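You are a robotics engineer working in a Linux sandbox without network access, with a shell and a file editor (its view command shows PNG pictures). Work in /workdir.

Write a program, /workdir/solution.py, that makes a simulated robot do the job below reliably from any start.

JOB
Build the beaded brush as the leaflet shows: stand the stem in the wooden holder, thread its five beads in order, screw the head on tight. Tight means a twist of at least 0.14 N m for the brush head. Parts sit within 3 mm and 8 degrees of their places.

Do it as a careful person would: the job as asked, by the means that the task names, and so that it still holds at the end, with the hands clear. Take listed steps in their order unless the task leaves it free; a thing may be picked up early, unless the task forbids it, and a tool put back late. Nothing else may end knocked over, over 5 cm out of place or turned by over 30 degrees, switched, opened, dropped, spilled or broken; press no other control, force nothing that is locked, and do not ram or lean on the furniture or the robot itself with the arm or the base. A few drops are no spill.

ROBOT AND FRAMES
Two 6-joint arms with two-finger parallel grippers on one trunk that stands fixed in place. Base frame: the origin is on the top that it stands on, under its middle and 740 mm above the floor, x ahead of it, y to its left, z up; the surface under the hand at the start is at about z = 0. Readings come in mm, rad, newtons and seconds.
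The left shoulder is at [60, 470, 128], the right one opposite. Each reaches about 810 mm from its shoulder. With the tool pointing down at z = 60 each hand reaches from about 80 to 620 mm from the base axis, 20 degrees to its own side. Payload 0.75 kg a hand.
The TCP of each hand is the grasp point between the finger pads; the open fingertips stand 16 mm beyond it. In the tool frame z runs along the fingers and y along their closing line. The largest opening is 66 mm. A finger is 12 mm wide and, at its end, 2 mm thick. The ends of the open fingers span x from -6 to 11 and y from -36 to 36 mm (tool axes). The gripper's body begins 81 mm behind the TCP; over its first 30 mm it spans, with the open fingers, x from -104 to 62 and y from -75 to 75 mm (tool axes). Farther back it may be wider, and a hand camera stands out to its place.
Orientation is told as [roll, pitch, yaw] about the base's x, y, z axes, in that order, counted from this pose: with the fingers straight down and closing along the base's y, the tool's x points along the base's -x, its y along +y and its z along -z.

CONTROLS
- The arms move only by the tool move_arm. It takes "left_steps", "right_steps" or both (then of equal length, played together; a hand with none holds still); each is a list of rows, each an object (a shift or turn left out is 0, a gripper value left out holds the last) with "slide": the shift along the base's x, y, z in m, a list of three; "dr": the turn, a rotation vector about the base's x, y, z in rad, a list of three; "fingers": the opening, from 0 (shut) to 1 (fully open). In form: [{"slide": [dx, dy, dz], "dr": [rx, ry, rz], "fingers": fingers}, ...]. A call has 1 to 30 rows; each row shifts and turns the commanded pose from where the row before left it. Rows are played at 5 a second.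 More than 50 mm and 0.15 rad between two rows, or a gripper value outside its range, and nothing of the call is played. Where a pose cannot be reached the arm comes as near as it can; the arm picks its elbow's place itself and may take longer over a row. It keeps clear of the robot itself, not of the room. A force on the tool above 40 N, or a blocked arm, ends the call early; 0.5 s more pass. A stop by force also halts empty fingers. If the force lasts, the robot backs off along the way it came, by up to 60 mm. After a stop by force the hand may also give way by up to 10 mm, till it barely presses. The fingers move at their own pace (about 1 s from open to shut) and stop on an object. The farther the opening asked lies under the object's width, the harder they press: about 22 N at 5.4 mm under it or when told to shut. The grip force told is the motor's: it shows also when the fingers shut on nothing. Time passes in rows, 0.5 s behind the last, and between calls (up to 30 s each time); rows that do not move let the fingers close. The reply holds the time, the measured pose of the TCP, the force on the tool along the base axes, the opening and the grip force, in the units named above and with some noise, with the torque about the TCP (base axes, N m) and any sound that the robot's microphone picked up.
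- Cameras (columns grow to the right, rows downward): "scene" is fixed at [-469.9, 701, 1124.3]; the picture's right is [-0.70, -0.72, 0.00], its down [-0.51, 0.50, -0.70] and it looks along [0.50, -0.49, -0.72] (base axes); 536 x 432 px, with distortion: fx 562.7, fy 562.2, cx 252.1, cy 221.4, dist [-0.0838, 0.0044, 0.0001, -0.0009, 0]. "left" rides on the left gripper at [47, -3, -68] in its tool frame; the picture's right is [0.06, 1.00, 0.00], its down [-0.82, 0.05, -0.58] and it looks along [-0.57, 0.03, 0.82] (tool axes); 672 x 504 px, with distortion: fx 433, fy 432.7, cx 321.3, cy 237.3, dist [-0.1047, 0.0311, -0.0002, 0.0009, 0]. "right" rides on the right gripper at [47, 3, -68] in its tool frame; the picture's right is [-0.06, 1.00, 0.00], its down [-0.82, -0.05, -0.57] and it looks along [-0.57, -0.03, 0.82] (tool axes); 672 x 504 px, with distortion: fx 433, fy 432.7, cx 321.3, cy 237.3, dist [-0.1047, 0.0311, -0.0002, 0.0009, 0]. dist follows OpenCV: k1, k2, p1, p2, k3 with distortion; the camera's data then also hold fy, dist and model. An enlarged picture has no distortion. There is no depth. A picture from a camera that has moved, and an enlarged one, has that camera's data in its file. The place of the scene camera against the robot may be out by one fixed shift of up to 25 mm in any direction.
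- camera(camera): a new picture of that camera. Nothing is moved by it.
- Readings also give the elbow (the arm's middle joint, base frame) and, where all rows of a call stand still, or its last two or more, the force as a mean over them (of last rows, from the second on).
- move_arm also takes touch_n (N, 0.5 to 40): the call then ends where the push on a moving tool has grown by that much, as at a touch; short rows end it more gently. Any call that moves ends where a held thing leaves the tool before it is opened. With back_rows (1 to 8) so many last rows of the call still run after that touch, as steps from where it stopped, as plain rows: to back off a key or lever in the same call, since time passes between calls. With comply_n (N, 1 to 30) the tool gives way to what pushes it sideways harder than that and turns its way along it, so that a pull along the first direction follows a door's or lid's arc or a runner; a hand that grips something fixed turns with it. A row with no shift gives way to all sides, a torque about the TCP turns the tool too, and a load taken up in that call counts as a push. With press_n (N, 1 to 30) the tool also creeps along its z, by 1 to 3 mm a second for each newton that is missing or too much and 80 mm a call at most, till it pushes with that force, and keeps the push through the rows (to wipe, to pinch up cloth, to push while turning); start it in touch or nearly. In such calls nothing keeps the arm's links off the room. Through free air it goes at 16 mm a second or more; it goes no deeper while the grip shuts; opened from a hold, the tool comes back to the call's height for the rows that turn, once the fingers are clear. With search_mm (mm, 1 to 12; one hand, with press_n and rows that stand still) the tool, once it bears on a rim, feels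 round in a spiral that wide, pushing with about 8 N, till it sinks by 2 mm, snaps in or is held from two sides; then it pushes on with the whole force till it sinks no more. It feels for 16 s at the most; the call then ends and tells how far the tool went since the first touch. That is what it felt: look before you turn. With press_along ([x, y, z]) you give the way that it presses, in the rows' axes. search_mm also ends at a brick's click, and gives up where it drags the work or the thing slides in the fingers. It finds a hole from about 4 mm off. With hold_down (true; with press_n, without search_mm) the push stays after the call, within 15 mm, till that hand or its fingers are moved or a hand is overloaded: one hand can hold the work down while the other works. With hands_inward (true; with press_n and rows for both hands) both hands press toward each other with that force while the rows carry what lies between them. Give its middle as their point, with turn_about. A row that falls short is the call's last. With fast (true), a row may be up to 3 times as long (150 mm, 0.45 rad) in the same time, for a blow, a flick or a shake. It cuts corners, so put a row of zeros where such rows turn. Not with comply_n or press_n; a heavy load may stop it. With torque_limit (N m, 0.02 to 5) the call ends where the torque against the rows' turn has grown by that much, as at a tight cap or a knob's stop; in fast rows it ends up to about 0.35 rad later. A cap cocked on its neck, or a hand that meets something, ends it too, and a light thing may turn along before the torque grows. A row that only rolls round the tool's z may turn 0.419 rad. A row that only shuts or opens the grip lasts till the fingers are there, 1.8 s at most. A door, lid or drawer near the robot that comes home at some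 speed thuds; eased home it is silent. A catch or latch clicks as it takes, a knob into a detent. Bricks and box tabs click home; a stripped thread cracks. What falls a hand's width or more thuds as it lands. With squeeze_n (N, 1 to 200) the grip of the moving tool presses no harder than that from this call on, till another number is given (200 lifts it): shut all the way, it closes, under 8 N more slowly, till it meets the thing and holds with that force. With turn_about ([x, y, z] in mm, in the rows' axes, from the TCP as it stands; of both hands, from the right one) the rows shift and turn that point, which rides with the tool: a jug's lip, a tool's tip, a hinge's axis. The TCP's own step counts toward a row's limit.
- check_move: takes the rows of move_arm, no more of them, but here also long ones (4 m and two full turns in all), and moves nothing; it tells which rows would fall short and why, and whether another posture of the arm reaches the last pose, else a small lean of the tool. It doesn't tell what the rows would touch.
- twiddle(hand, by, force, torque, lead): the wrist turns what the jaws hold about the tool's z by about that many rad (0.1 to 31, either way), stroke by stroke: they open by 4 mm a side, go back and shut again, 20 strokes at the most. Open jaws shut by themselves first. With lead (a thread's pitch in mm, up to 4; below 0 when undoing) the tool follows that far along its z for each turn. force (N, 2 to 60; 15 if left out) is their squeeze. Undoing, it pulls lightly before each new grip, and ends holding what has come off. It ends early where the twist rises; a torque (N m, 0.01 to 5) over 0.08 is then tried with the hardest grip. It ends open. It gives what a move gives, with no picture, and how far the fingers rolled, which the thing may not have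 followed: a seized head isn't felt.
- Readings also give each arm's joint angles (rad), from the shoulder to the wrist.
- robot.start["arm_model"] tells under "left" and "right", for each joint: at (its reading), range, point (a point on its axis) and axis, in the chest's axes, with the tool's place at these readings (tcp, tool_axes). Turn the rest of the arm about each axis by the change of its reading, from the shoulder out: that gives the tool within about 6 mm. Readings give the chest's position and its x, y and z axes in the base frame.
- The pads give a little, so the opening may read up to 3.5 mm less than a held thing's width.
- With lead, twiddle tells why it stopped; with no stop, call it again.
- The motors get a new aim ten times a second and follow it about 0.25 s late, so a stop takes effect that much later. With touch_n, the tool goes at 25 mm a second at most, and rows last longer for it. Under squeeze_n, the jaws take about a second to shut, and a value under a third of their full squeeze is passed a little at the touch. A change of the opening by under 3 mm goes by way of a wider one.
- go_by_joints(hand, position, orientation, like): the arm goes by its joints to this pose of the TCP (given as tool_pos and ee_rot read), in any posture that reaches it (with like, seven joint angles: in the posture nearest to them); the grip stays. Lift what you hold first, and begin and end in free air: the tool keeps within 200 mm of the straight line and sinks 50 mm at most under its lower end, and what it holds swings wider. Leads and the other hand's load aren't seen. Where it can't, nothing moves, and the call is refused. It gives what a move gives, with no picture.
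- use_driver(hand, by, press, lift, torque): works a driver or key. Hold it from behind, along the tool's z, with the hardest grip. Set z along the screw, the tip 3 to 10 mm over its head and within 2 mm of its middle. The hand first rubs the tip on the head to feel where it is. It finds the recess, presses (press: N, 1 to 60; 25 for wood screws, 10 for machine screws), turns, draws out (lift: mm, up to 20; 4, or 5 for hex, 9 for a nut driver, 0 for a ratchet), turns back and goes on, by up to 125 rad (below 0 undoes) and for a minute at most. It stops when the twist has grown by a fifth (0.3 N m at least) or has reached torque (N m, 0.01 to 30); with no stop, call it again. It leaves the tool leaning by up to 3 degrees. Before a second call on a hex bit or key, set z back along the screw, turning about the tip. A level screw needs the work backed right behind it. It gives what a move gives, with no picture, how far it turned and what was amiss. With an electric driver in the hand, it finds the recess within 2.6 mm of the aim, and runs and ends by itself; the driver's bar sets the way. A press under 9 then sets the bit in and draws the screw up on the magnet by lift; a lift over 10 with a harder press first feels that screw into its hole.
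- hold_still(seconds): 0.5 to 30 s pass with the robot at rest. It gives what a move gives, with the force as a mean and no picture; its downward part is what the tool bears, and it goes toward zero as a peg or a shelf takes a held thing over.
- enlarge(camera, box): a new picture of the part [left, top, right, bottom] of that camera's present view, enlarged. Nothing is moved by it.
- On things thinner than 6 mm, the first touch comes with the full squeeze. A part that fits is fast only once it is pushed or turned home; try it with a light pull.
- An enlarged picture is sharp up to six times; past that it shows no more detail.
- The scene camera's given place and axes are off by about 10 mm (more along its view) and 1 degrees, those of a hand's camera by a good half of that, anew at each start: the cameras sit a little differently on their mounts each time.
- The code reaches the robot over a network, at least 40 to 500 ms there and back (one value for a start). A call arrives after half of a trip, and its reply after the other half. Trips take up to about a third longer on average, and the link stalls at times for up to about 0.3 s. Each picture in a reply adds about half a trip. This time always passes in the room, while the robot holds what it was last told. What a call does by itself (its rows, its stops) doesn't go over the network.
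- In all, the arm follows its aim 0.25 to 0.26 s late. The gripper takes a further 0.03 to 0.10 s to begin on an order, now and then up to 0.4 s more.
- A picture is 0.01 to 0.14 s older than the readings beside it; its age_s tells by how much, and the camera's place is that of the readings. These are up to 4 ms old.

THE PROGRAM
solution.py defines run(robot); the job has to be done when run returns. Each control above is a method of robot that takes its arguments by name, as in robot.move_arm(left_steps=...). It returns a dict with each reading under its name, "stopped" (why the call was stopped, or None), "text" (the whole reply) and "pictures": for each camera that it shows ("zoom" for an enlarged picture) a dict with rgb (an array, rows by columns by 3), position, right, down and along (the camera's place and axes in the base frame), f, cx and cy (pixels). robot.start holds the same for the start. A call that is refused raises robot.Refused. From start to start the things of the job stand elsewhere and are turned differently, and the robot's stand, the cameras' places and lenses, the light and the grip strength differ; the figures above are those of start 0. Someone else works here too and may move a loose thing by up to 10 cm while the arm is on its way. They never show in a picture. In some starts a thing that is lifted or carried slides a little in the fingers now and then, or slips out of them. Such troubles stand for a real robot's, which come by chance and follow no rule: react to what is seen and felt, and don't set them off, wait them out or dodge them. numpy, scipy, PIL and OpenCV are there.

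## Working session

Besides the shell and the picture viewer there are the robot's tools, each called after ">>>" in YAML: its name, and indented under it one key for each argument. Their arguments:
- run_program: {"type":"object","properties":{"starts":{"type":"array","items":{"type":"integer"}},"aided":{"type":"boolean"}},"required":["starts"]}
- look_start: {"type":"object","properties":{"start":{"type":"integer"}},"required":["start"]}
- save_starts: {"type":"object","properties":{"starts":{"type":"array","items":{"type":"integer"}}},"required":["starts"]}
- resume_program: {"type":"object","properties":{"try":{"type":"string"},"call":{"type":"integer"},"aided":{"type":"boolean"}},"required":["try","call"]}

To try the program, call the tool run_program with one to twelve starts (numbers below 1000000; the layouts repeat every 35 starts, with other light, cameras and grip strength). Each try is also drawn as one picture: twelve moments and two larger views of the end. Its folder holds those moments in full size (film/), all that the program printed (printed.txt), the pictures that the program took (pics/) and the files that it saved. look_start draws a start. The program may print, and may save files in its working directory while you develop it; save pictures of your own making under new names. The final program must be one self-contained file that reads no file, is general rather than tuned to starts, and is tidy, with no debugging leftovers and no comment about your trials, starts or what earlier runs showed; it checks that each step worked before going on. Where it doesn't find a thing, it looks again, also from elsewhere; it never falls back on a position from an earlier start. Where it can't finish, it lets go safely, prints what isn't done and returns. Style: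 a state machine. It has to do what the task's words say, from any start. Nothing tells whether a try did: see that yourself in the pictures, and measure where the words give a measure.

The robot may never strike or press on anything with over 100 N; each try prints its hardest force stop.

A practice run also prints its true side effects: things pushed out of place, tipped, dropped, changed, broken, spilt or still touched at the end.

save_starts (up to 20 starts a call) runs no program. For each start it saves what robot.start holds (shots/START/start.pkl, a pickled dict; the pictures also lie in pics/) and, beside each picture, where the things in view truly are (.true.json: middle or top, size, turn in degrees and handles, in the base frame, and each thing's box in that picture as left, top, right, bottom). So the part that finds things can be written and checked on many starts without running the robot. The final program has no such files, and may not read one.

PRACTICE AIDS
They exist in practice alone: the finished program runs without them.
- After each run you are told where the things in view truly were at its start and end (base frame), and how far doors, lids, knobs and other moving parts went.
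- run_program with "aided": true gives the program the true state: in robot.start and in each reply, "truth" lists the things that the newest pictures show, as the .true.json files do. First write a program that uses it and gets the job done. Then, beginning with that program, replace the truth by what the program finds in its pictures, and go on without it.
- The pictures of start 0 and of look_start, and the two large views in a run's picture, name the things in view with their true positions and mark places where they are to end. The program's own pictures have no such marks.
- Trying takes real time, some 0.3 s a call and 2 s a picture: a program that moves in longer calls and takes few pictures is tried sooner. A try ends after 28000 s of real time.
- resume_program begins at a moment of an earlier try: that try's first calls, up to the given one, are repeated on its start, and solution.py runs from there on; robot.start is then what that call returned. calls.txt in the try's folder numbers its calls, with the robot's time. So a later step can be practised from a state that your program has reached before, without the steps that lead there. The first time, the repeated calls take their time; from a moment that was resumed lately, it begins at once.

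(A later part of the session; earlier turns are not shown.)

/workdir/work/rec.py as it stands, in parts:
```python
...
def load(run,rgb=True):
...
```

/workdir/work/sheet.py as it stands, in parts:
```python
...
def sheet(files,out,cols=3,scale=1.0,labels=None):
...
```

View /workdir/work/s0.png

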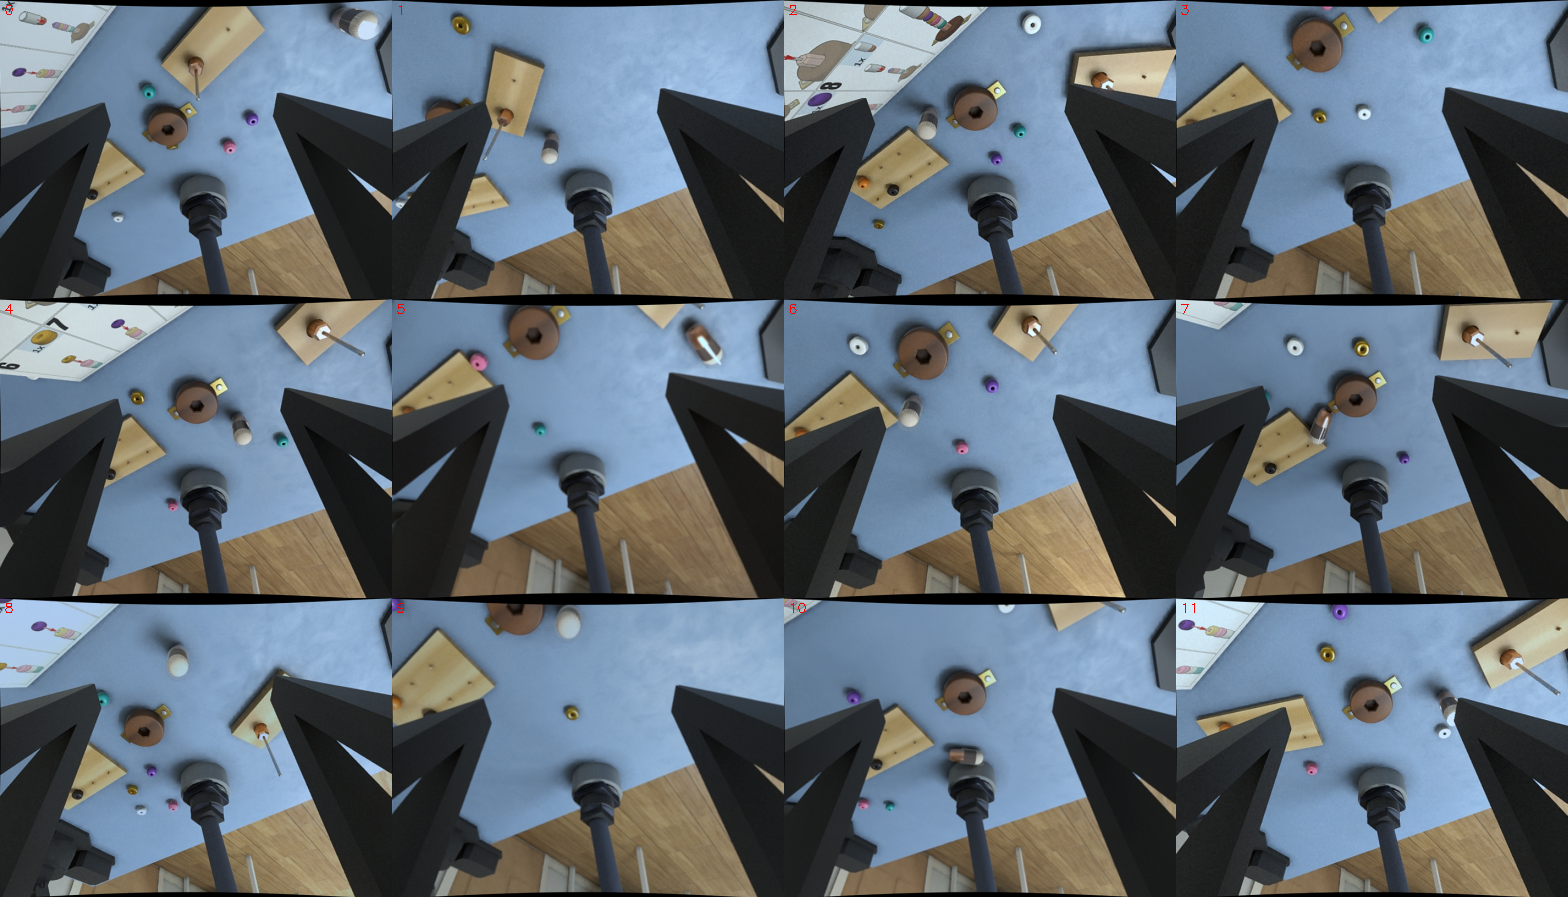

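```bash
cd /workdir && ls -la . src work && cat src/a_head.py src/b_kin.py src/c_view.py
```

```text
.:
total 36
drwxr-xr-x  8 agent agent 4096 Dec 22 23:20 .
drwxr-xr-x 22 root  root  4096 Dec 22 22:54 ..
drwxr-xr-x  2 agent agent 4096 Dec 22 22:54 pics
drwxr-xr-x 24 agent agent 4096 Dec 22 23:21 runs
drwxr-xr-x 42 agent agent 4096 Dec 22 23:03 shots
-rw-r--r--  1 agent agent  810 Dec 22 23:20 solution.py
drwxr-xr-x  2 agent agent 4096 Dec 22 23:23 src
drwxr-xr-x  3 agent agent 4096 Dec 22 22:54 start0
drwxr-xr-x  3 agent agent 4096 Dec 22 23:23 work

src:
total 24
drwxr-xr-x 2 agent agent 4096 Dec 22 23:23 .
drwxr-xr-x 8 agent agent 4096 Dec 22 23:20 ..
-rw-r--r-- 1 agent agent  525 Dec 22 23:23 a_head.py
-rw-r--r-- 1 agent agent 4081 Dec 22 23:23 b_kin.py
-rw-r--r-- 1 agent agent 5240 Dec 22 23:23 c_view.py

work:
total 3528
drwxr-xr-x 3 agent agent    4096 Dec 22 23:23 .
drwxr-xr-x 8 agent agent    4096 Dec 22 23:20 ..
-rw-r--r-- 1 agent agent     929 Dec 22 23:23 S.py
drwxr-xr-x 2 agent agent    4096 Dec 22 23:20 __pycache__
-rw-r--r-- 1 agent agent    9850 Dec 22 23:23 _sol.py
-rw-r--r-- 1 agent agent     370 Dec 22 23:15 an1.py
-rw-r--r-- 1 agent agent     356 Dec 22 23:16 an2.py
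-rw-r--r-- 1 agent agent     322 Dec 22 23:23 build.py
-rw-r--r-- 1 agent agent     601 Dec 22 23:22 col.py
-rw-r--r-- 1 agent agent    2749 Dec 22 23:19 fing.py
-rw-r--r-- 1 agent agent    1542 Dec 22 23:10 fit.py
-rw-r--r-- 1 agent agent    1527 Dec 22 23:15 kin.py
-rw-r--r-- 1 agent agent    2989 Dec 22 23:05 lib.py
-rw-r--r-- 1 agent agent    2715 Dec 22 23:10 pnp.py
-rw-r--r-- 1 agent agent    1022 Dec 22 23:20 rec.py
-rw-r--r-- 1 agent agent 1953448 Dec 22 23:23 s0.png
-rw-r--r-- 1 agent agent 1575086 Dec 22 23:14 s1.png
-rw-r--r-- 1 agent agent    3796 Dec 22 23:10 sfm.py
-rw-r--r-- 1 agent agent     852 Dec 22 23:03 sheet.py
-rw-r--r-- 1 agent agent     306 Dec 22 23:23 t1.py
"""Build the beaded brush."""

import cv2
import numpy as np
from numpy.linalg import norm
from scipy.optimize import least_squares
from scipy.spatial.transform import Rotation

UP = np.array([0.0, 0.0, 1.0])
HANDS = ("right", "left")
SIDE = {"right": 1, "left": -1}
SHOULDER = {"right": np.array([60.0, -470.0, 128.0]), "left": np.array([60.0, 470.0, 128.0])}
UPPER_ARM = np.array([59.55, 0.0, 300.0])
FOREARM = 300.0
WRIST_TO_TCP = 199.7
FINGERS_DOWN = np.diag([-1.0, 1.0, -1.0])
TABLE_COLOUR = np.array([0.80, 1.0, 1.22])
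# --------------------------------------------------------------------------
# Geometry and kinematics
# --------------------------------------------------------------------------

def unit(v):
    v = np.asarray(v, float)
    return v / np.maximum(norm(v, axis=-1, keepdims=True), 1e-12)


def turn(vector):
    """Rotation matrix of a rotation vector."""
    return cv2.Rodrigues(np.asarray(vector, float))[0]


def turn_vector(matrix):
    return Rotation.from_matrix(matrix).as_rotvec()


def turn_onto(a, b):
    """The smallest rotation that takes the direction a to b."""
    axis = np.cross(a, b)
    if norm(axis) < 1e-9:
        return np.eye(3) if np.dot(a, b) > 0 else turn(np.pi * unit(np.cross(a, [0.6, 0.8, 0.1])))
    return turn(unit(axis) * np.arctan2(norm(axis), np.dot(a, b)))


def angle_between(a, b):
    return np.arctan2(norm(np.cross(a, b)), np.dot(a, b))


def wrap(angle, period=2 * np.pi):
    return (angle + period / 2) % period - period / 2


def about(axis, angle):
    """Rotation about the x (0), y (1) or z (2) axis; angle may be an array."""
    angle = np.asarray(angle, float)
    i, j = (axis + 1) % 3, (axis + 2) % 3
    R = np.zeros(angle.shape + (3, 3))
    R[..., axis, axis] = 1
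    R[..., i, i] = R[..., j, j] = np.cos(angle)
    R[..., j, i] = np.sin(angle)
    R[..., i, j] = -np.sin(angle)
    return R


def hand_axes(yaw, pitch=0.0):
    """Tool axes: the camera looks towards yaw; pitch swings the fingers that way."""
    return about(2, yaw) @ about(1, -pitch) @ FINGERS_DOWN


class Pose:
    """A frame: axes R (as columns) and origin p."""

    def __init__(self, R, p):
        self.R, self.p = np.array(R, float), np.array(p, float)

    def __matmul__(self, other):
        return Pose(self.R @ other.R, self.place(other.p))

    def place(self, points):
        return np.asarray(points, float) @ self.R.T + self.p

    def local(self, points):
        return (np.asarray(points, float) - self.p) @ self.R

    def inverse(self):
        return Pose(self.R.T, -self.p @ self.R)

    def moved(self, shift):
        return Pose(self.R, self.p + shift)

    @property
    def axis(self):
        return self.R[:, 2]


def forward(hand, q):
    """Tool axes, TCP, wrist and elbow for joint angles q[..., 6]."""
    s, q = SIDE[hand], np.asarray(q, float)
    R = about(2, s * q[..., 0]) @ about(1, q[..., 1])
    elbow = SHOULDER[hand] + R @ UPPER_ARM
    R = R @ about(1, q[..., 2])
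    wrist = elbow + FOREARM * R[..., 2]
    R = R @ about(2, s * q[..., 3]) @ about(1, q[..., 4]) @ about(2, s * q[..., 5])
    return R, wrist + WRIST_TO_TCP * R[..., 2], wrist, elbow


def inverse(hand, pose):
    """Joint angles (elbow up) for a tool pose; None where it is too far."""
    s = SIDE[hand]
    w = pose.p - WRIST_TO_TCP * pose.axis - SHOULDER[hand]
    upper, offset = norm(UPPER_ARM), np.arctan2(UPPER_ARM[0], UPPER_ARM[2])
    cosine = (w @ w - upper ** 2 - FOREARM ** 2) / (2 * upper * FOREARM)
    if abs(cosine) > 1:
        return None
    bend, waist = np.arccos(cosine), np.arctan2(w[1], w[0])
    lean = (np.arctan2(np.hypot(w[0], w[1]), w[2])
            - np.arctan2(FOREARM * np.sin(bend), upper + FOREARM * cosine))
    M = (about(2, waist) @ about(1, lean + bend)).T @ pose.R
    return np.array([s * waist, lean - offset, bend + offset, s * np.arctan2(M[1, 2], M[0, 2]),
                     np.arccos(np.clip(M[2, 2], -1, 1)), s * np.arctan2(M[2, 1], -M[2, 0])])


def jacobian(hand, q):
    """Shift of the TCP (rows 0-2) and turn of the tool (rows 3-5) per joint."""
    R, p = forward(hand, np.vstack([q, q + 1e-5 * np.eye(6)]))[:2]
    return np.vstack([(p[1:] - p[0]).T, turn_vector(R[1:] @ R[0].T).T]) / 1e-5


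def closest_point(origins, directions):
    """The point nearest to a bundle of rays, and its largest distance from them."""
    across = np.eye(3) - directions[:, :, None] * directions[:, None, :]
    point = np.linalg.solve(across.sum(0) + 1e-9 * np.eye(3), np.einsum("nij,nj->i", across, origins))
    return point, norm(np.einsum("nij,nj->ni", across, point - origins), axis=1).max()
# --------------------------------------------------------------------------
# Cameras
# --------------------------------------------------------------------------

class Rig:
    """What turns one arm's joint readings into true poses of its tool and camera.

    errors: six joint offsets, the shift of the arm's base, and the turn and the
    shift of the camera on its mount.
    """

    SPREAD = np.array([0.03] * 3 + [0.06] * 3 + [8.0] * 3 + [0.01] * 3 + [8.0] * 3)

    def __init__(self, hand, start):
        self.hand = hand
        self.errors = np.zeros(15)
        self.gains = np.ones(3)
        tool = Pose(np.array(start["arm_model"][hand]["tool_axes"]).T, start[hand + "_tool_pos"])
        self.told_mount = tool.inverse() @ self.told_camera(start["pictures"][hand])
        self.lens = start["pictures"][hand]

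    @staticmethod
    def told_camera(picture):
        axes = np.column_stack([picture["right"], picture["down"], picture["along"]])
        return Pose(Rotation.from_matrix(axes).as_matrix(), picture["position"])

    def mount(self, errors=None):
        e = self.errors if errors is None else errors
        return Pose(turn(e[9:12]) @ self.told_mount.R, self.told_mount.p + e[12:15])

    def tool(self, q):
        R, p = forward(self.hand, q + self.errors[:6])[:2]
        return Pose(R, p + self.errors[6:9])

    def joints(self, pose):
        """The readings at which the tool truly has this pose, or None."""
        q = inverse(self.hand, pose.moved(-self.errors[6:9]))
        return None if q is None else q - self.errors[:6]

    def cameras(self, q, errors):
        """Axes and places of the camera for many readings at once."""
        R, p = forward(self.hand, q + errors[:6])[:2]
        mount = self.mount(errors)
        return R @ mount.R, p + errors[6:9] + R @ mount.p

    def balance(self, pictures):
        """Set the colour gains so that the commonest colour, the table's, is its true blue."""
        rgb = np.concatenate([cv2.blur(p["rgb"], (5, 5))[::6, ::6].reshape(-1, 3) for p in pictures])
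        rgb = rgb[rgb.min(1) > 50].astype(float)
        chroma = np.log(rgb[:, [0, 2]] / rgb[:, 1:2])
        centre = np.median(chroma, 0)
        for radius in (0.2, 0.1, 0.06, 0.06):
            centre = np.median(chroma[norm(chroma - centre, axis=1) < radius], 0)
        level = np.median(rgb[norm(chroma - centre, axis=1) < 0.06, 1])
        self.gains = TABLE_COLOUR / np.exp([centre[0], 0, centre[1]]) / level


class View:
    """A picture of a hand's camera, free of distortion, with the arm's readings."""

    MARGIN = 20

    def __init__(self, rig, picture, opening):
        self.rig, self.opening = rig, opening
        self.q = inverse(rig.hand, rig.told_camera(picture) @ rig.told_mount.inverse())
        self.f = picture["f"]
        self.centre = np.array([picture["cx"], picture["cy"]], float)
        self.rgb = np.asarray(picture["rgb"], np.uint8)
        if "dist" in picture:
            lens = np.array([[self.f, 0, self.centre[0]], [0, picture["fy"], self.centre[1]], [0, 0, 1]])
            self.centre += self.MARGIN
            ideal = np.array([[self.f, 0, self.centre[0]], [0, self.f, self.centre[1]], [0, 0, 1]])
            size = tuple(n + 2 * self.MARGIN for n in self.rgb.shape[1::-1])
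            maps = cv2.initUndistortRectifyMap(lens, np.array(picture["dist"], float), None, ideal, size,
                                               cv2.CV_32FC1)
            self.rgb = cv2.remap(self.rgb, *maps, cv2.INTER_CUBIC)
        self.size = np.array(self.rgb.shape[1::-1])

    @property
    def tool(self):
        return self.rig.tool(self.q)

    @property
    def camera(self):
        return self.tool @ self.rig.mount()

    def image(self, blur=0.0):
        """Balanced colours; the table's green is about 1."""
        image = self.rgb.astype(np.float32) * self.rig.gains.astype(np.float32)
        return cv2.GaussianBlur(image, (0, 0), blur) if blur else image

    def pixels(self, local):
        return self.centre + self.f * local[..., :2] / np.maximum(local[..., 2:], 1.0)

    def project(self, points):
        return self.pixels(self.camera.local(points))

    def rays(self, uv):
        xy = (np.asarray(uv, float) - self.centre) / self.f
        return unit(np.concatenate([xy, np.ones(xy.shape[:-1] + (1,))], -1)) @ self.camera.R.T

    def on_level(self, uv, z):
        """Where the rays through these pixels meet the height z."""
        eye, rays = self.camera.p, self.rays(uv)
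        return eye + rays * ((z - eye[2]) / np.minimum(rays[..., 2:], -0.02))

    def scale(self, point):
        """Pixels per mm at a point."""
        return self.f / max(self.camera.local(point)[2], 1.0)

    def holds(self, uv, margin=0):
        return np.all((uv >= margin) & (uv <= self.size - 1 - margin), axis=-1)


def sample(image, uv):
    """Bilinear values of an image at the pixels uv[..., 2]; 0 outside."""
    flat = np.asarray(uv, np.float32).reshape(-1, 2)
    flat = np.clip(np.pad(flat, ((0, -len(flat) % 256), (0, 0))), -9, 9999).reshape(-1, 256, 2)
    values = cv2.remap(image, flat, None, cv2.INTER_LINEAR)
    return values.reshape((-1,) + image.shape[2:])[:uv.size // 2].reshape(uv.shape[:-1] + image.shape[2:])
```

```bash
cd /workdir && cat work/S.py work/rec.py work/build.py work/sheet.py work/lib.py work/fing.py; cat solution.py
```

```text
import sys; sys.path.insert(0,'/workdir/work')
import build
open('/workdir/work/_sol.py','w').write(build.source())
from _sol import *
import pickle,glob,os,time
from rec import load
from sheet import sheet
np.set_printoptions(suppress=True,linewidth=200,precision=2)
def truth(r): return {t['name']+('' if 'board' not in t['name'] else str(int(t['size'][0]))):t for t in r['truth']}
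def alltruth(D):
    T=truth(D['start'])
    for n,k,r in D['calls']:
        if 'truth' in r:
            for a,b in truth(r).items(): T.setdefault(a,b)
    return T
def survey_views(D,n=8):
    rigs={h:Rig(h,D['start']) for h in HANDS}; views=[]
    for h in HANDS:
        P=[r['pictures'][h] for nm,k,r in D['calls'] if h in r['pictures']][:n]
        rigs[h].balance(P); views+=[View(rigs[h],p,66.) for p in P]
    return rigs,views
def bgr(v,gain=140): return np.ascontiguousarray(np.clip(v.image()*gain,0,255).astype(np.uint8)[...,::-1])
"""dev only: records every call; rgb stays in the run's pics folder"""
import pickle, glob, os, cv2
class Rec:
    def __init__(s,robot):
        s._r=robot; s.start=robot.start; s.Refused=robot.Refused; s.calls=[]
    def __getattr__(s,name):
        def call(**k):
            r=getattr(s._r,name)(**k)
            d=dict(r); d['pictures']={c:{a:b for a,b in p.items() if a!='rgb'} for c,p in r.get('pictures',{}).items()}
            s.calls.append((name,k,d)); return r
        return call
    def save(s,**extra): pickle.dump(dict(start=s.start,calls=s.calls,**extra),open('rec.pkl','wb'))
def load(run,rgb=True):
    D=pickle.load(open(run+'/rec.pkl','rb'))
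    files=sorted((f for f in glob.glob(run+'/pics/*.png') if not os.path.basename(f).startswith('000_')),key=lambda f:int(os.path.basename(f).split('_')[0]))
    i=0
    for name,k,r in D['calls']:
        for c,p in r['pictures'].items():
            p['file']=files[i]; i+=1
            if rgb: p['rgb']=cv2.imread(p['file'])[...,::-1].copy()
    return D
import glob,sys
def source(upto='z'):
    return '\n\n'.join(open(f).read().strip('\n')+'\n' for f in sorted(glob.glob('/workdir/src/[a-y]_*.py')) if f.split('/')[-1][0]<=upto)
if __name__=='__main__':
    s=source()
    if len(sys.argv)>1: s+='\n\n'+open(sys.argv[1]).read()
    open('/workdir/solution.py','w').write(s)
import sys,cv2,numpy as np
def sheet(files,out,cols=3,scale=1.0,labels=None):
    ims=[]
    for i,f in enumerate(files):
        im=cv2.imread(f) if isinstance(f,str) else f.copy()
        if scale!=1: im=cv2.resize(im,None,fx=scale,fy=scale,interpolation=cv2.INTER_AREA if scale<1 else cv2.INTER_CUBIC)
        cv2.putText(im,str(labels[i]) if labels else (f[-28:] if isinstance(f,str) else str(i)),(4,14),cv2.FONT_HERSHEY_SIMPLEX,0.45,(0,0,255),1)
        ims.append(im)
    h=max(i.shape[0] for i in ims);w=max(i.shape[1] for i in ims)
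    rows=(len(ims)+cols-1)//cols
    S=np.zeros((rows*h,cols*w,3),np.uint8)
    for i,im in enumerate(ims):
        S[(i//cols)*h:(i//cols)*h+im.shape[0],(i%cols)*w:(i%cols)*w+im.shape[1]]=im
    cv2.imwrite(out,S)
if __name__=='__main__':
    sheet(sys.argv[4:],sys.argv[1],int(sys.argv[2]),float(sys.argv[3]))
import numpy as np, cv2, pickle, time
from scipy.spatial.transform import Rotation as Rot
R0=np.diag([-1.,1.,-1.])
def rv(v): return Rot.from_rotvec(v).as_matrix()
def logR(R): return Rot.from_matrix(R).as_rotvec()
def R_of(rpy): return Rot.from_euler('xyz',rpy).as_matrix()@R0
def toolR(yaw,pitch=0.):
    # pitch>0: fingers point away from the camera side (camera goes down, more side-on)
    return rv([0,0,yaw])@rv([0,-pitch,0])@R0
class Bot:
    def __init__(s,robot):
        s.r=robot; s.last=robot.start; s.log=[]
        s.cmd={h:(np.array(robot.start[h+'_tool_pos'],float),R_of(robot.start[h+'_ee_rot'])) for h in('left','right')}
    def pose(s,h): return np.array(s.last[h+'_tool_pos'],float),R_of(s.last[h+'_ee_rot'])
    def rec(s,kind,r,**k):
        d={a:b for a,b in r.items() if a!='text'}; d['kind']=kind; d.update(k); s.log.append(d)
    def move(s,h,rows,**k):
        r=s.r.move_arm(**{h+'_steps':rows},**k); s.last=r; s.rec('move',r,hand=h,rows=rows)
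        if r['stopped']: print('STOP',r['stopped'])
        return r
    def rel(s,h,d,w=(0,0,0),fingers=None,step=35.,extra=0,**k):
        d=np.array(d,float); w=np.array(w,float)
        n=int(max(1,np.ceil(np.linalg.norm(d)/step),np.ceil(np.linalg.norm(w)/0.12)))
        rows=[dict(slide=list(d/n/1000),dr=list(w/n)) for _ in range(n)]+[{} for _ in range(extra)]
        if fingers is not None: rows[0]['fingers']=fingers
        while rows:
            r=s.move(h,rows[:30],**k); rows=rows[30:]
        return r
    def goto(s,h,p,R,fingers=None,it=1,**k):
        for i in range(it):
            p0,Rc=s.pose(h)
            r=s.rel(h,np.array(p)-p0,logR(R@Rc.T),fingers,**k)
        return r
    def cam(s,c,**k):
        r=s.r.camera(camera=c); s.log.append(dict(kind='pic',cam=c,pic=r['pictures'][c],state={a:b for a,b in s.last.items() if a not in('text','pictures')},truth=r.get('truth'),**k)); return r['pictures'][c]
    def zoom(s,c,box,**k):
        r=s.r.enlarge(camera=c,box=[int(round(b)) for b in box]); s.log.append(dict(kind='zoom',cam=c,pic=r['pictures']['zoom'],state={a:b for a,b in s.last.items() if a not in('text','pictures')},**k)); return r['pictures']['zoom']
    def save(s,name='log.pkl'): pickle.dump(dict(start=s.r.start,log=s.log),open(name,'wb'))
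def project(pic,P):
    P=np.atleast_2d(P)-pic['position']
    x=P@pic['right']/(P@pic['along']); y=P@pic['down']/(P@pic['along'])
    if 'dist' in pic:
        k1,k2,p1,p2,k3=pic['dist']; r2=x*x+y*y; g=1+k1*r2+k2*r2*r2
        x,y=x*g+2*p1*x*y+p2*(r2+2*x*x),y*g+p1*(r2+2*y*y)+2*p2*x*y
    return np.c_[pic['cx']+pic['f']*x,pic['cy']+pic.get('fy',pic['f'])*y]
def truth(r):
    return {t['name']+('' if 'board' not in t['name'] else str(int(t['size'][0]))):t for t in r['truth']}
ALONG=np.array([-0.57,0,0.82]); ALONG/=np.linalg.norm(ALONG)
def look_pose(target,dist,R): return np.array(target,float)-R@ALONG*(dist-82.7)
def box(u,w=168):
    h=w*0.75; x=np.clip(u[0]-w/2,0,672-w); y=np.clip(u[1]-h/2,0,504-h); return [x,y,x+w,y+h]
from pnp import *
from kin import *
from scipy.ndimage import map_coordinates
np.set_printoptions(suppress=True,linewidth=200,precision=2)
def corners(g):
    gs=cv2.GaussianBlur(g,(0,0),1.0); m=(gs<75).astype(np.uint8); m=cv2.morphologyEx(m,cv2.MORPH_OPEN,np.ones((3,3)))
    n,l=cv2.connectedComponents(m); out=[]
    for side,seed in((1,(300,30)),(-1,(300,640))):
        sub=l[230:330,0:120] if side>0 else l[230:330,550:]
        k=np.bincount(sub[sub>0]).argmax(); ys,xs=np.nonzero((l==k)[:300]); P=np.c_[xs,ys].astype(float)
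        keep=(P[:,0]<260) if side>0 else (P[:,0]>390); P=P[keep]
        A=P[np.argmax(side*P[:,0]*0.6-P[:,1])]; B=P[np.argmax(side*P[:,0])]
        def line(p,d,t0,t1):
            for it in range(3):
                nn=np.array([-d[1],d[0]]); ts=np.linspace(t0,t1,30); ss=np.arange(-8 if it==0 else -3,8.01 if it==0 else 3.01,.25)
                pts=p+ts[:,None,None]*d+ss[None,:,None]*nn; v=map_coordinates(gs,[pts[...,1],pts[...,0]],order=3,mode='nearest')
                dv=np.abs(np.gradient(v,axis=1)); j=dv[:,1:-1].argmax(1)+1; i=np.arange(30)
                a,b,c=dv[i,j-1],dv[i,j],dv[i,j+1]; s=ss[j]+.25*.5*(a-c)/np.minimum(a-2*b+c,-1e-6)
                q=p+ts[:,None]*d+s[:,None]*nn; vx,vy,x0,y0=cv2.fitLine(q.astype(np.float32),cv2.DIST_HUBER,0.3,.01,.01).ravel()
                d2=np.array([vx,vy],float); d2*=np.sign(d2@d); p=np.array([x0,y0])+d2*((p-[x0,y0])@d2); d=d2
            return p,d
        u=lambda v:np.array(v,float)/np.linalg.norm(v)
        L=np.linalg.norm(B-A); l1=line(A,u([-side,0.42]),6,45); l2=line(A,u(B-A),5,L-5); l3=line(B,u([-side*0.33,1]),6,60)
        X=lambda a,b:a[0]+a[1]*np.linalg.solve(np.c_[a[1],-b[1]],b[0]-a[0])[0]
        out.append((X(l1,l2),X(l2,l3),l1[1],l3[1]))
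    return out
if __name__=='__main__':
  rows={'left':[],'right':[]}
  for s in range(40):
    d=pickle.load(open(f'../shots/{s}/start.pkl','rb'))
    for h in rows:
        pic=d['pictures'][h]; g=pic['rgb'].max(2).astype(np.float32)
        try: c=corners(g)
        except Exception as e: continue
        R=np.array(d['arm_model'][h]['tool_axes']).T; Rc=R.T@np.c_[pic['right'],pic['down'],pic['along']]
        xy=undist(pic,[c[0][0],c[1][0],c[0][1],c[1][1]]); D=np.c_[xy,np.ones(4)]@Rc.T; w=d[h+'_gripper_width']
        # both corners of a pair differ by w along y
        def pair(a,b):
            t=np.linalg.lstsq(np.c_[-a,b],[0,w,0],rcond=None)[0]; return (a*t[0]+b*t[1])/2
        A=pair(D[0],D[1]);B=pair(D[2],D[3])
        rows[h].append(np.r_[s,(A+B)/2,A-B])
        if s in(9,15,21): print(s,h,'tip mid from cam',(A+B)/2,'A-B',A-B,w)
  for h in rows:
    r=np.array(rows[h]); ok=np.abs(r[:,4:]-np.median(r[:,4:],0)).max(1)<1; print(h,ok.sum(),r[ok].mean(0)[1:],r[ok].std(0)[1:])
import sys,os
sys.path.insert(0,'/workdir/work')
from lib import *
from rec import Rec
SURVEY=[(170,-430,270,.25,-.1),(130,-350,290,.7,.05),(120,-380,270,1.75,-.1),(260,-330,280,2.4,0),(290,-180,290,2.6,.05),(200,-170,300,1.5,-.3),(130,-130,270,.1,.25),(250,-250,280,1.1,.3)]
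def run(robot):
    robot=Rec(robot); b=Bot(robot)
    park=lambda h,s:b.goto(h,[220,-470*s,290],toolR(0))
    for h,s in(('left',-1),('right',1)):
        p=b.pose(h)[0]; b.goto(h,[min(p[0],280),p[1],290],toolR(0)); park(h,s)
    for h,s in(('right',1),('left',-1)):
        for x,y,z,yaw,pitch in SURVEY:
            p=np.array([x,y*s,z]); R=toolR(yaw*s,pitch); b.goto(h,p,R,extra=2); robot.camera(camera=h)
            e=np.linalg.norm(b.pose(h)[0]-p)
            if e>20: print('short',h,x,y,e)
        park(h,s)
    robot.save()
```

```bash
cd /workdir && cat > work/t2.py <<'E'
from S import *
L=pickle.load(open('/workdir/runs/008_start15/log.pkl','rb'))
ims=[];lab=[]
for e in L['log']:
    if 'pic' in e:
        print(len(ims),e['kind'],e.get('name'),e['pic']['rgb'].shape,np.round(e['pic']['position']),round(e['pic']['f']))
        ims.append(e['pic']['rgb'][...,::-1].copy()); lab.append(f"{len(ims)-1} {e.get('name')}")
sheet(ims,'/workdir/work/s0.png',6,0.45,lab)
for t in L['start']['truth']: print(t)
E
cd work && python3 t2.py
```

```text
0 pic white bead (504, 672, 3) [199. -75.  68.] 433
1 zoom white bead (506, 672, 3) [199. -75.  68.] 1923
2 pic white bead (504, 672, 3) [272. -22. 234.] 433
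3 zoom white bead (506, 672, 3) [272. -22. 234.] 1921
4 pic pink bead (504, 672, 3) [ 178. -123.   68.] 433
5 zoom pink bead (506, 672, 3) [ 178. -123.   68.] 1920
6 pic pink bead (504, 672, 3) [106. -22. 148.] 433
7 zoom pink bead (506, 672, 3) [106. -22. 148.] 1920
8 pic gold bead (504, 672, 3) [177. -86.  64.] 433
9 zoom gold bead (506, 672, 3) [177. -86.  64.] 1920
10 pic gold bead (504, 672, 3) [126.  28. 145.] 433
11 zoom gold bead (506, 672, 3) [126.  28. 145.] 1923
12 pic teal bead (504, 672, 3) [148. -45.  67.] 433
13 zoom teal bead (506, 672, 3) [148. -45.  67.] 1920
14 pic teal bead (504, 672, 3) [130.  21. 258.] 433
15 zoom teal bead (506, 672, 3) [130.  21. 258.] 1908
16 pic head (504, 672, 3) [ 268. -359.   79.] 433
17 zoom head (506, 672, 3) [ 268. -359.   79.] 860
18 pic head (504, 672, 3) [ 230. -303.  175.] 433
19 zoom head (506, 672, 3) [ 230. -303.  175.] 859
20 pic foot (504, 672, 3) [  62. -352.   93.] 433
21 zoom foot (506, 672, 3) [  62. -352.   93.] 1304
22 pic tip (504, 672, 3) [  73. -318.  124.] 433
23 zoom tip (506, 672, 3) [  73. -318.  124.] 2225
24 pic holder (504, 672, 3) [  74. -151.   81.] 433
25 zoom holder (506, 672, 3) [  74. -151.   81.] 860
26 pic holder (504, 672, 3) [204. -62. 204.] 433
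27 zoom holder (506, 672, 3) [204. -61. 204.] 860
28 pic grip side (504, 672, 3) [248. 270. 261.] 433
29 zoom finger side (506, 672, 3) [248. 270. 261.] 1294
30 pic grip front (504, 672, 3) [248. 270. 259.] 433
31 zoom finger front (506, 672, 3) [248. 270. 259.] 1294
{'name': 'brush stem', 'centre': [123.0, -197.0, 68.0], 'size': [18.0, 21.0, 124.0], 'yaw': -93.0, 'tilt': 0, 'foot_top_z': [6.0, 130.0]}
{'name': 'teal bead', 'centre': [108.0, 89.0, 9.0], 'size': [21.0, 21.0, 18.0], 'yaw': 38.0, 'tilt': 0, 'foot_top_z': [0.0, 18.0]}
{'name': 'white bead', 'centre': [314.0, 1.0, 7.0], 'size': [22.0, 22.0, 13.0], 'yaw': 8.0, 'tilt': 0, 'foot_top_z': [0.0, 13.0]}
{'name': 'pink bead', 'centre': [100.0, -8.0, 10.0], 'size': [23.0, 23.0, 20.0], 'yaw': 68.0, 'tilt': 0, 'foot_top_z': [0.0, 20.0]}
{'name': 'gold bead', 'centre': [122.0, 42.0, 6.0], 'size': [22.0, 22.0, 12.0], 'yaw': 2.0, 'tilt': 0, 'foot_top_z': [0.0, 12.0]}
{'name': 'purple bead', 'centre': [320.0, 143.0, 9.0], 'size': [21.0, 21.0, 18.0], 'yaw': -147.0, 'tilt': 0, 'foot_top_z': [0.0, 18.0]}
{'name': 'brush head', 'centre': [175.0, -224.0, 35.0], 'size': [30.0, 30.0, 69.0], 'yaw': -161.0, 'tilt': 0, 'foot_top_z': [0.0, 69.0]}
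{'name': 'leaflet', 'centre': [465.0, -113.0, 133.0], 'size': [420.0, 193.0, 265.0], 'yaw': -87.0, 'tilt': 0, 'foot_top_z': [0.0, 265.0]}
{'name': 'orange bead', 'centre': [245.0, 210.0, 19.0], 'size': [21.0, 21.0, 18.0], 'yaw': -90.0, 'tilt': 0, 'foot_top_z': [10.0, 28.0]}
{'name': 'parts board', 'centre': [122.0, -227.0, 12.0], 'size': [130.0, 70.0, 24.0], 'yaw': -93.0, 'tilt': 0, 'foot_top_z': [0.0, 24.0]}
{'name': 'black bead', 'centre': [195.0, 185.0, 17.0], 'size': [22.0, 22.0, 13.0], 'yaw': -90.0, 'tilt': 0, 'foot_top_z': [10.0, 23.0]}
{'name': 'parts board', 'centre': [220.0, 160.0, 9.0], 'size': [200.0, 100.0, 17.0], 'yaw': -90.0, 'tilt': 0, 'foot_top_z': [0.0, 17.0]}
```

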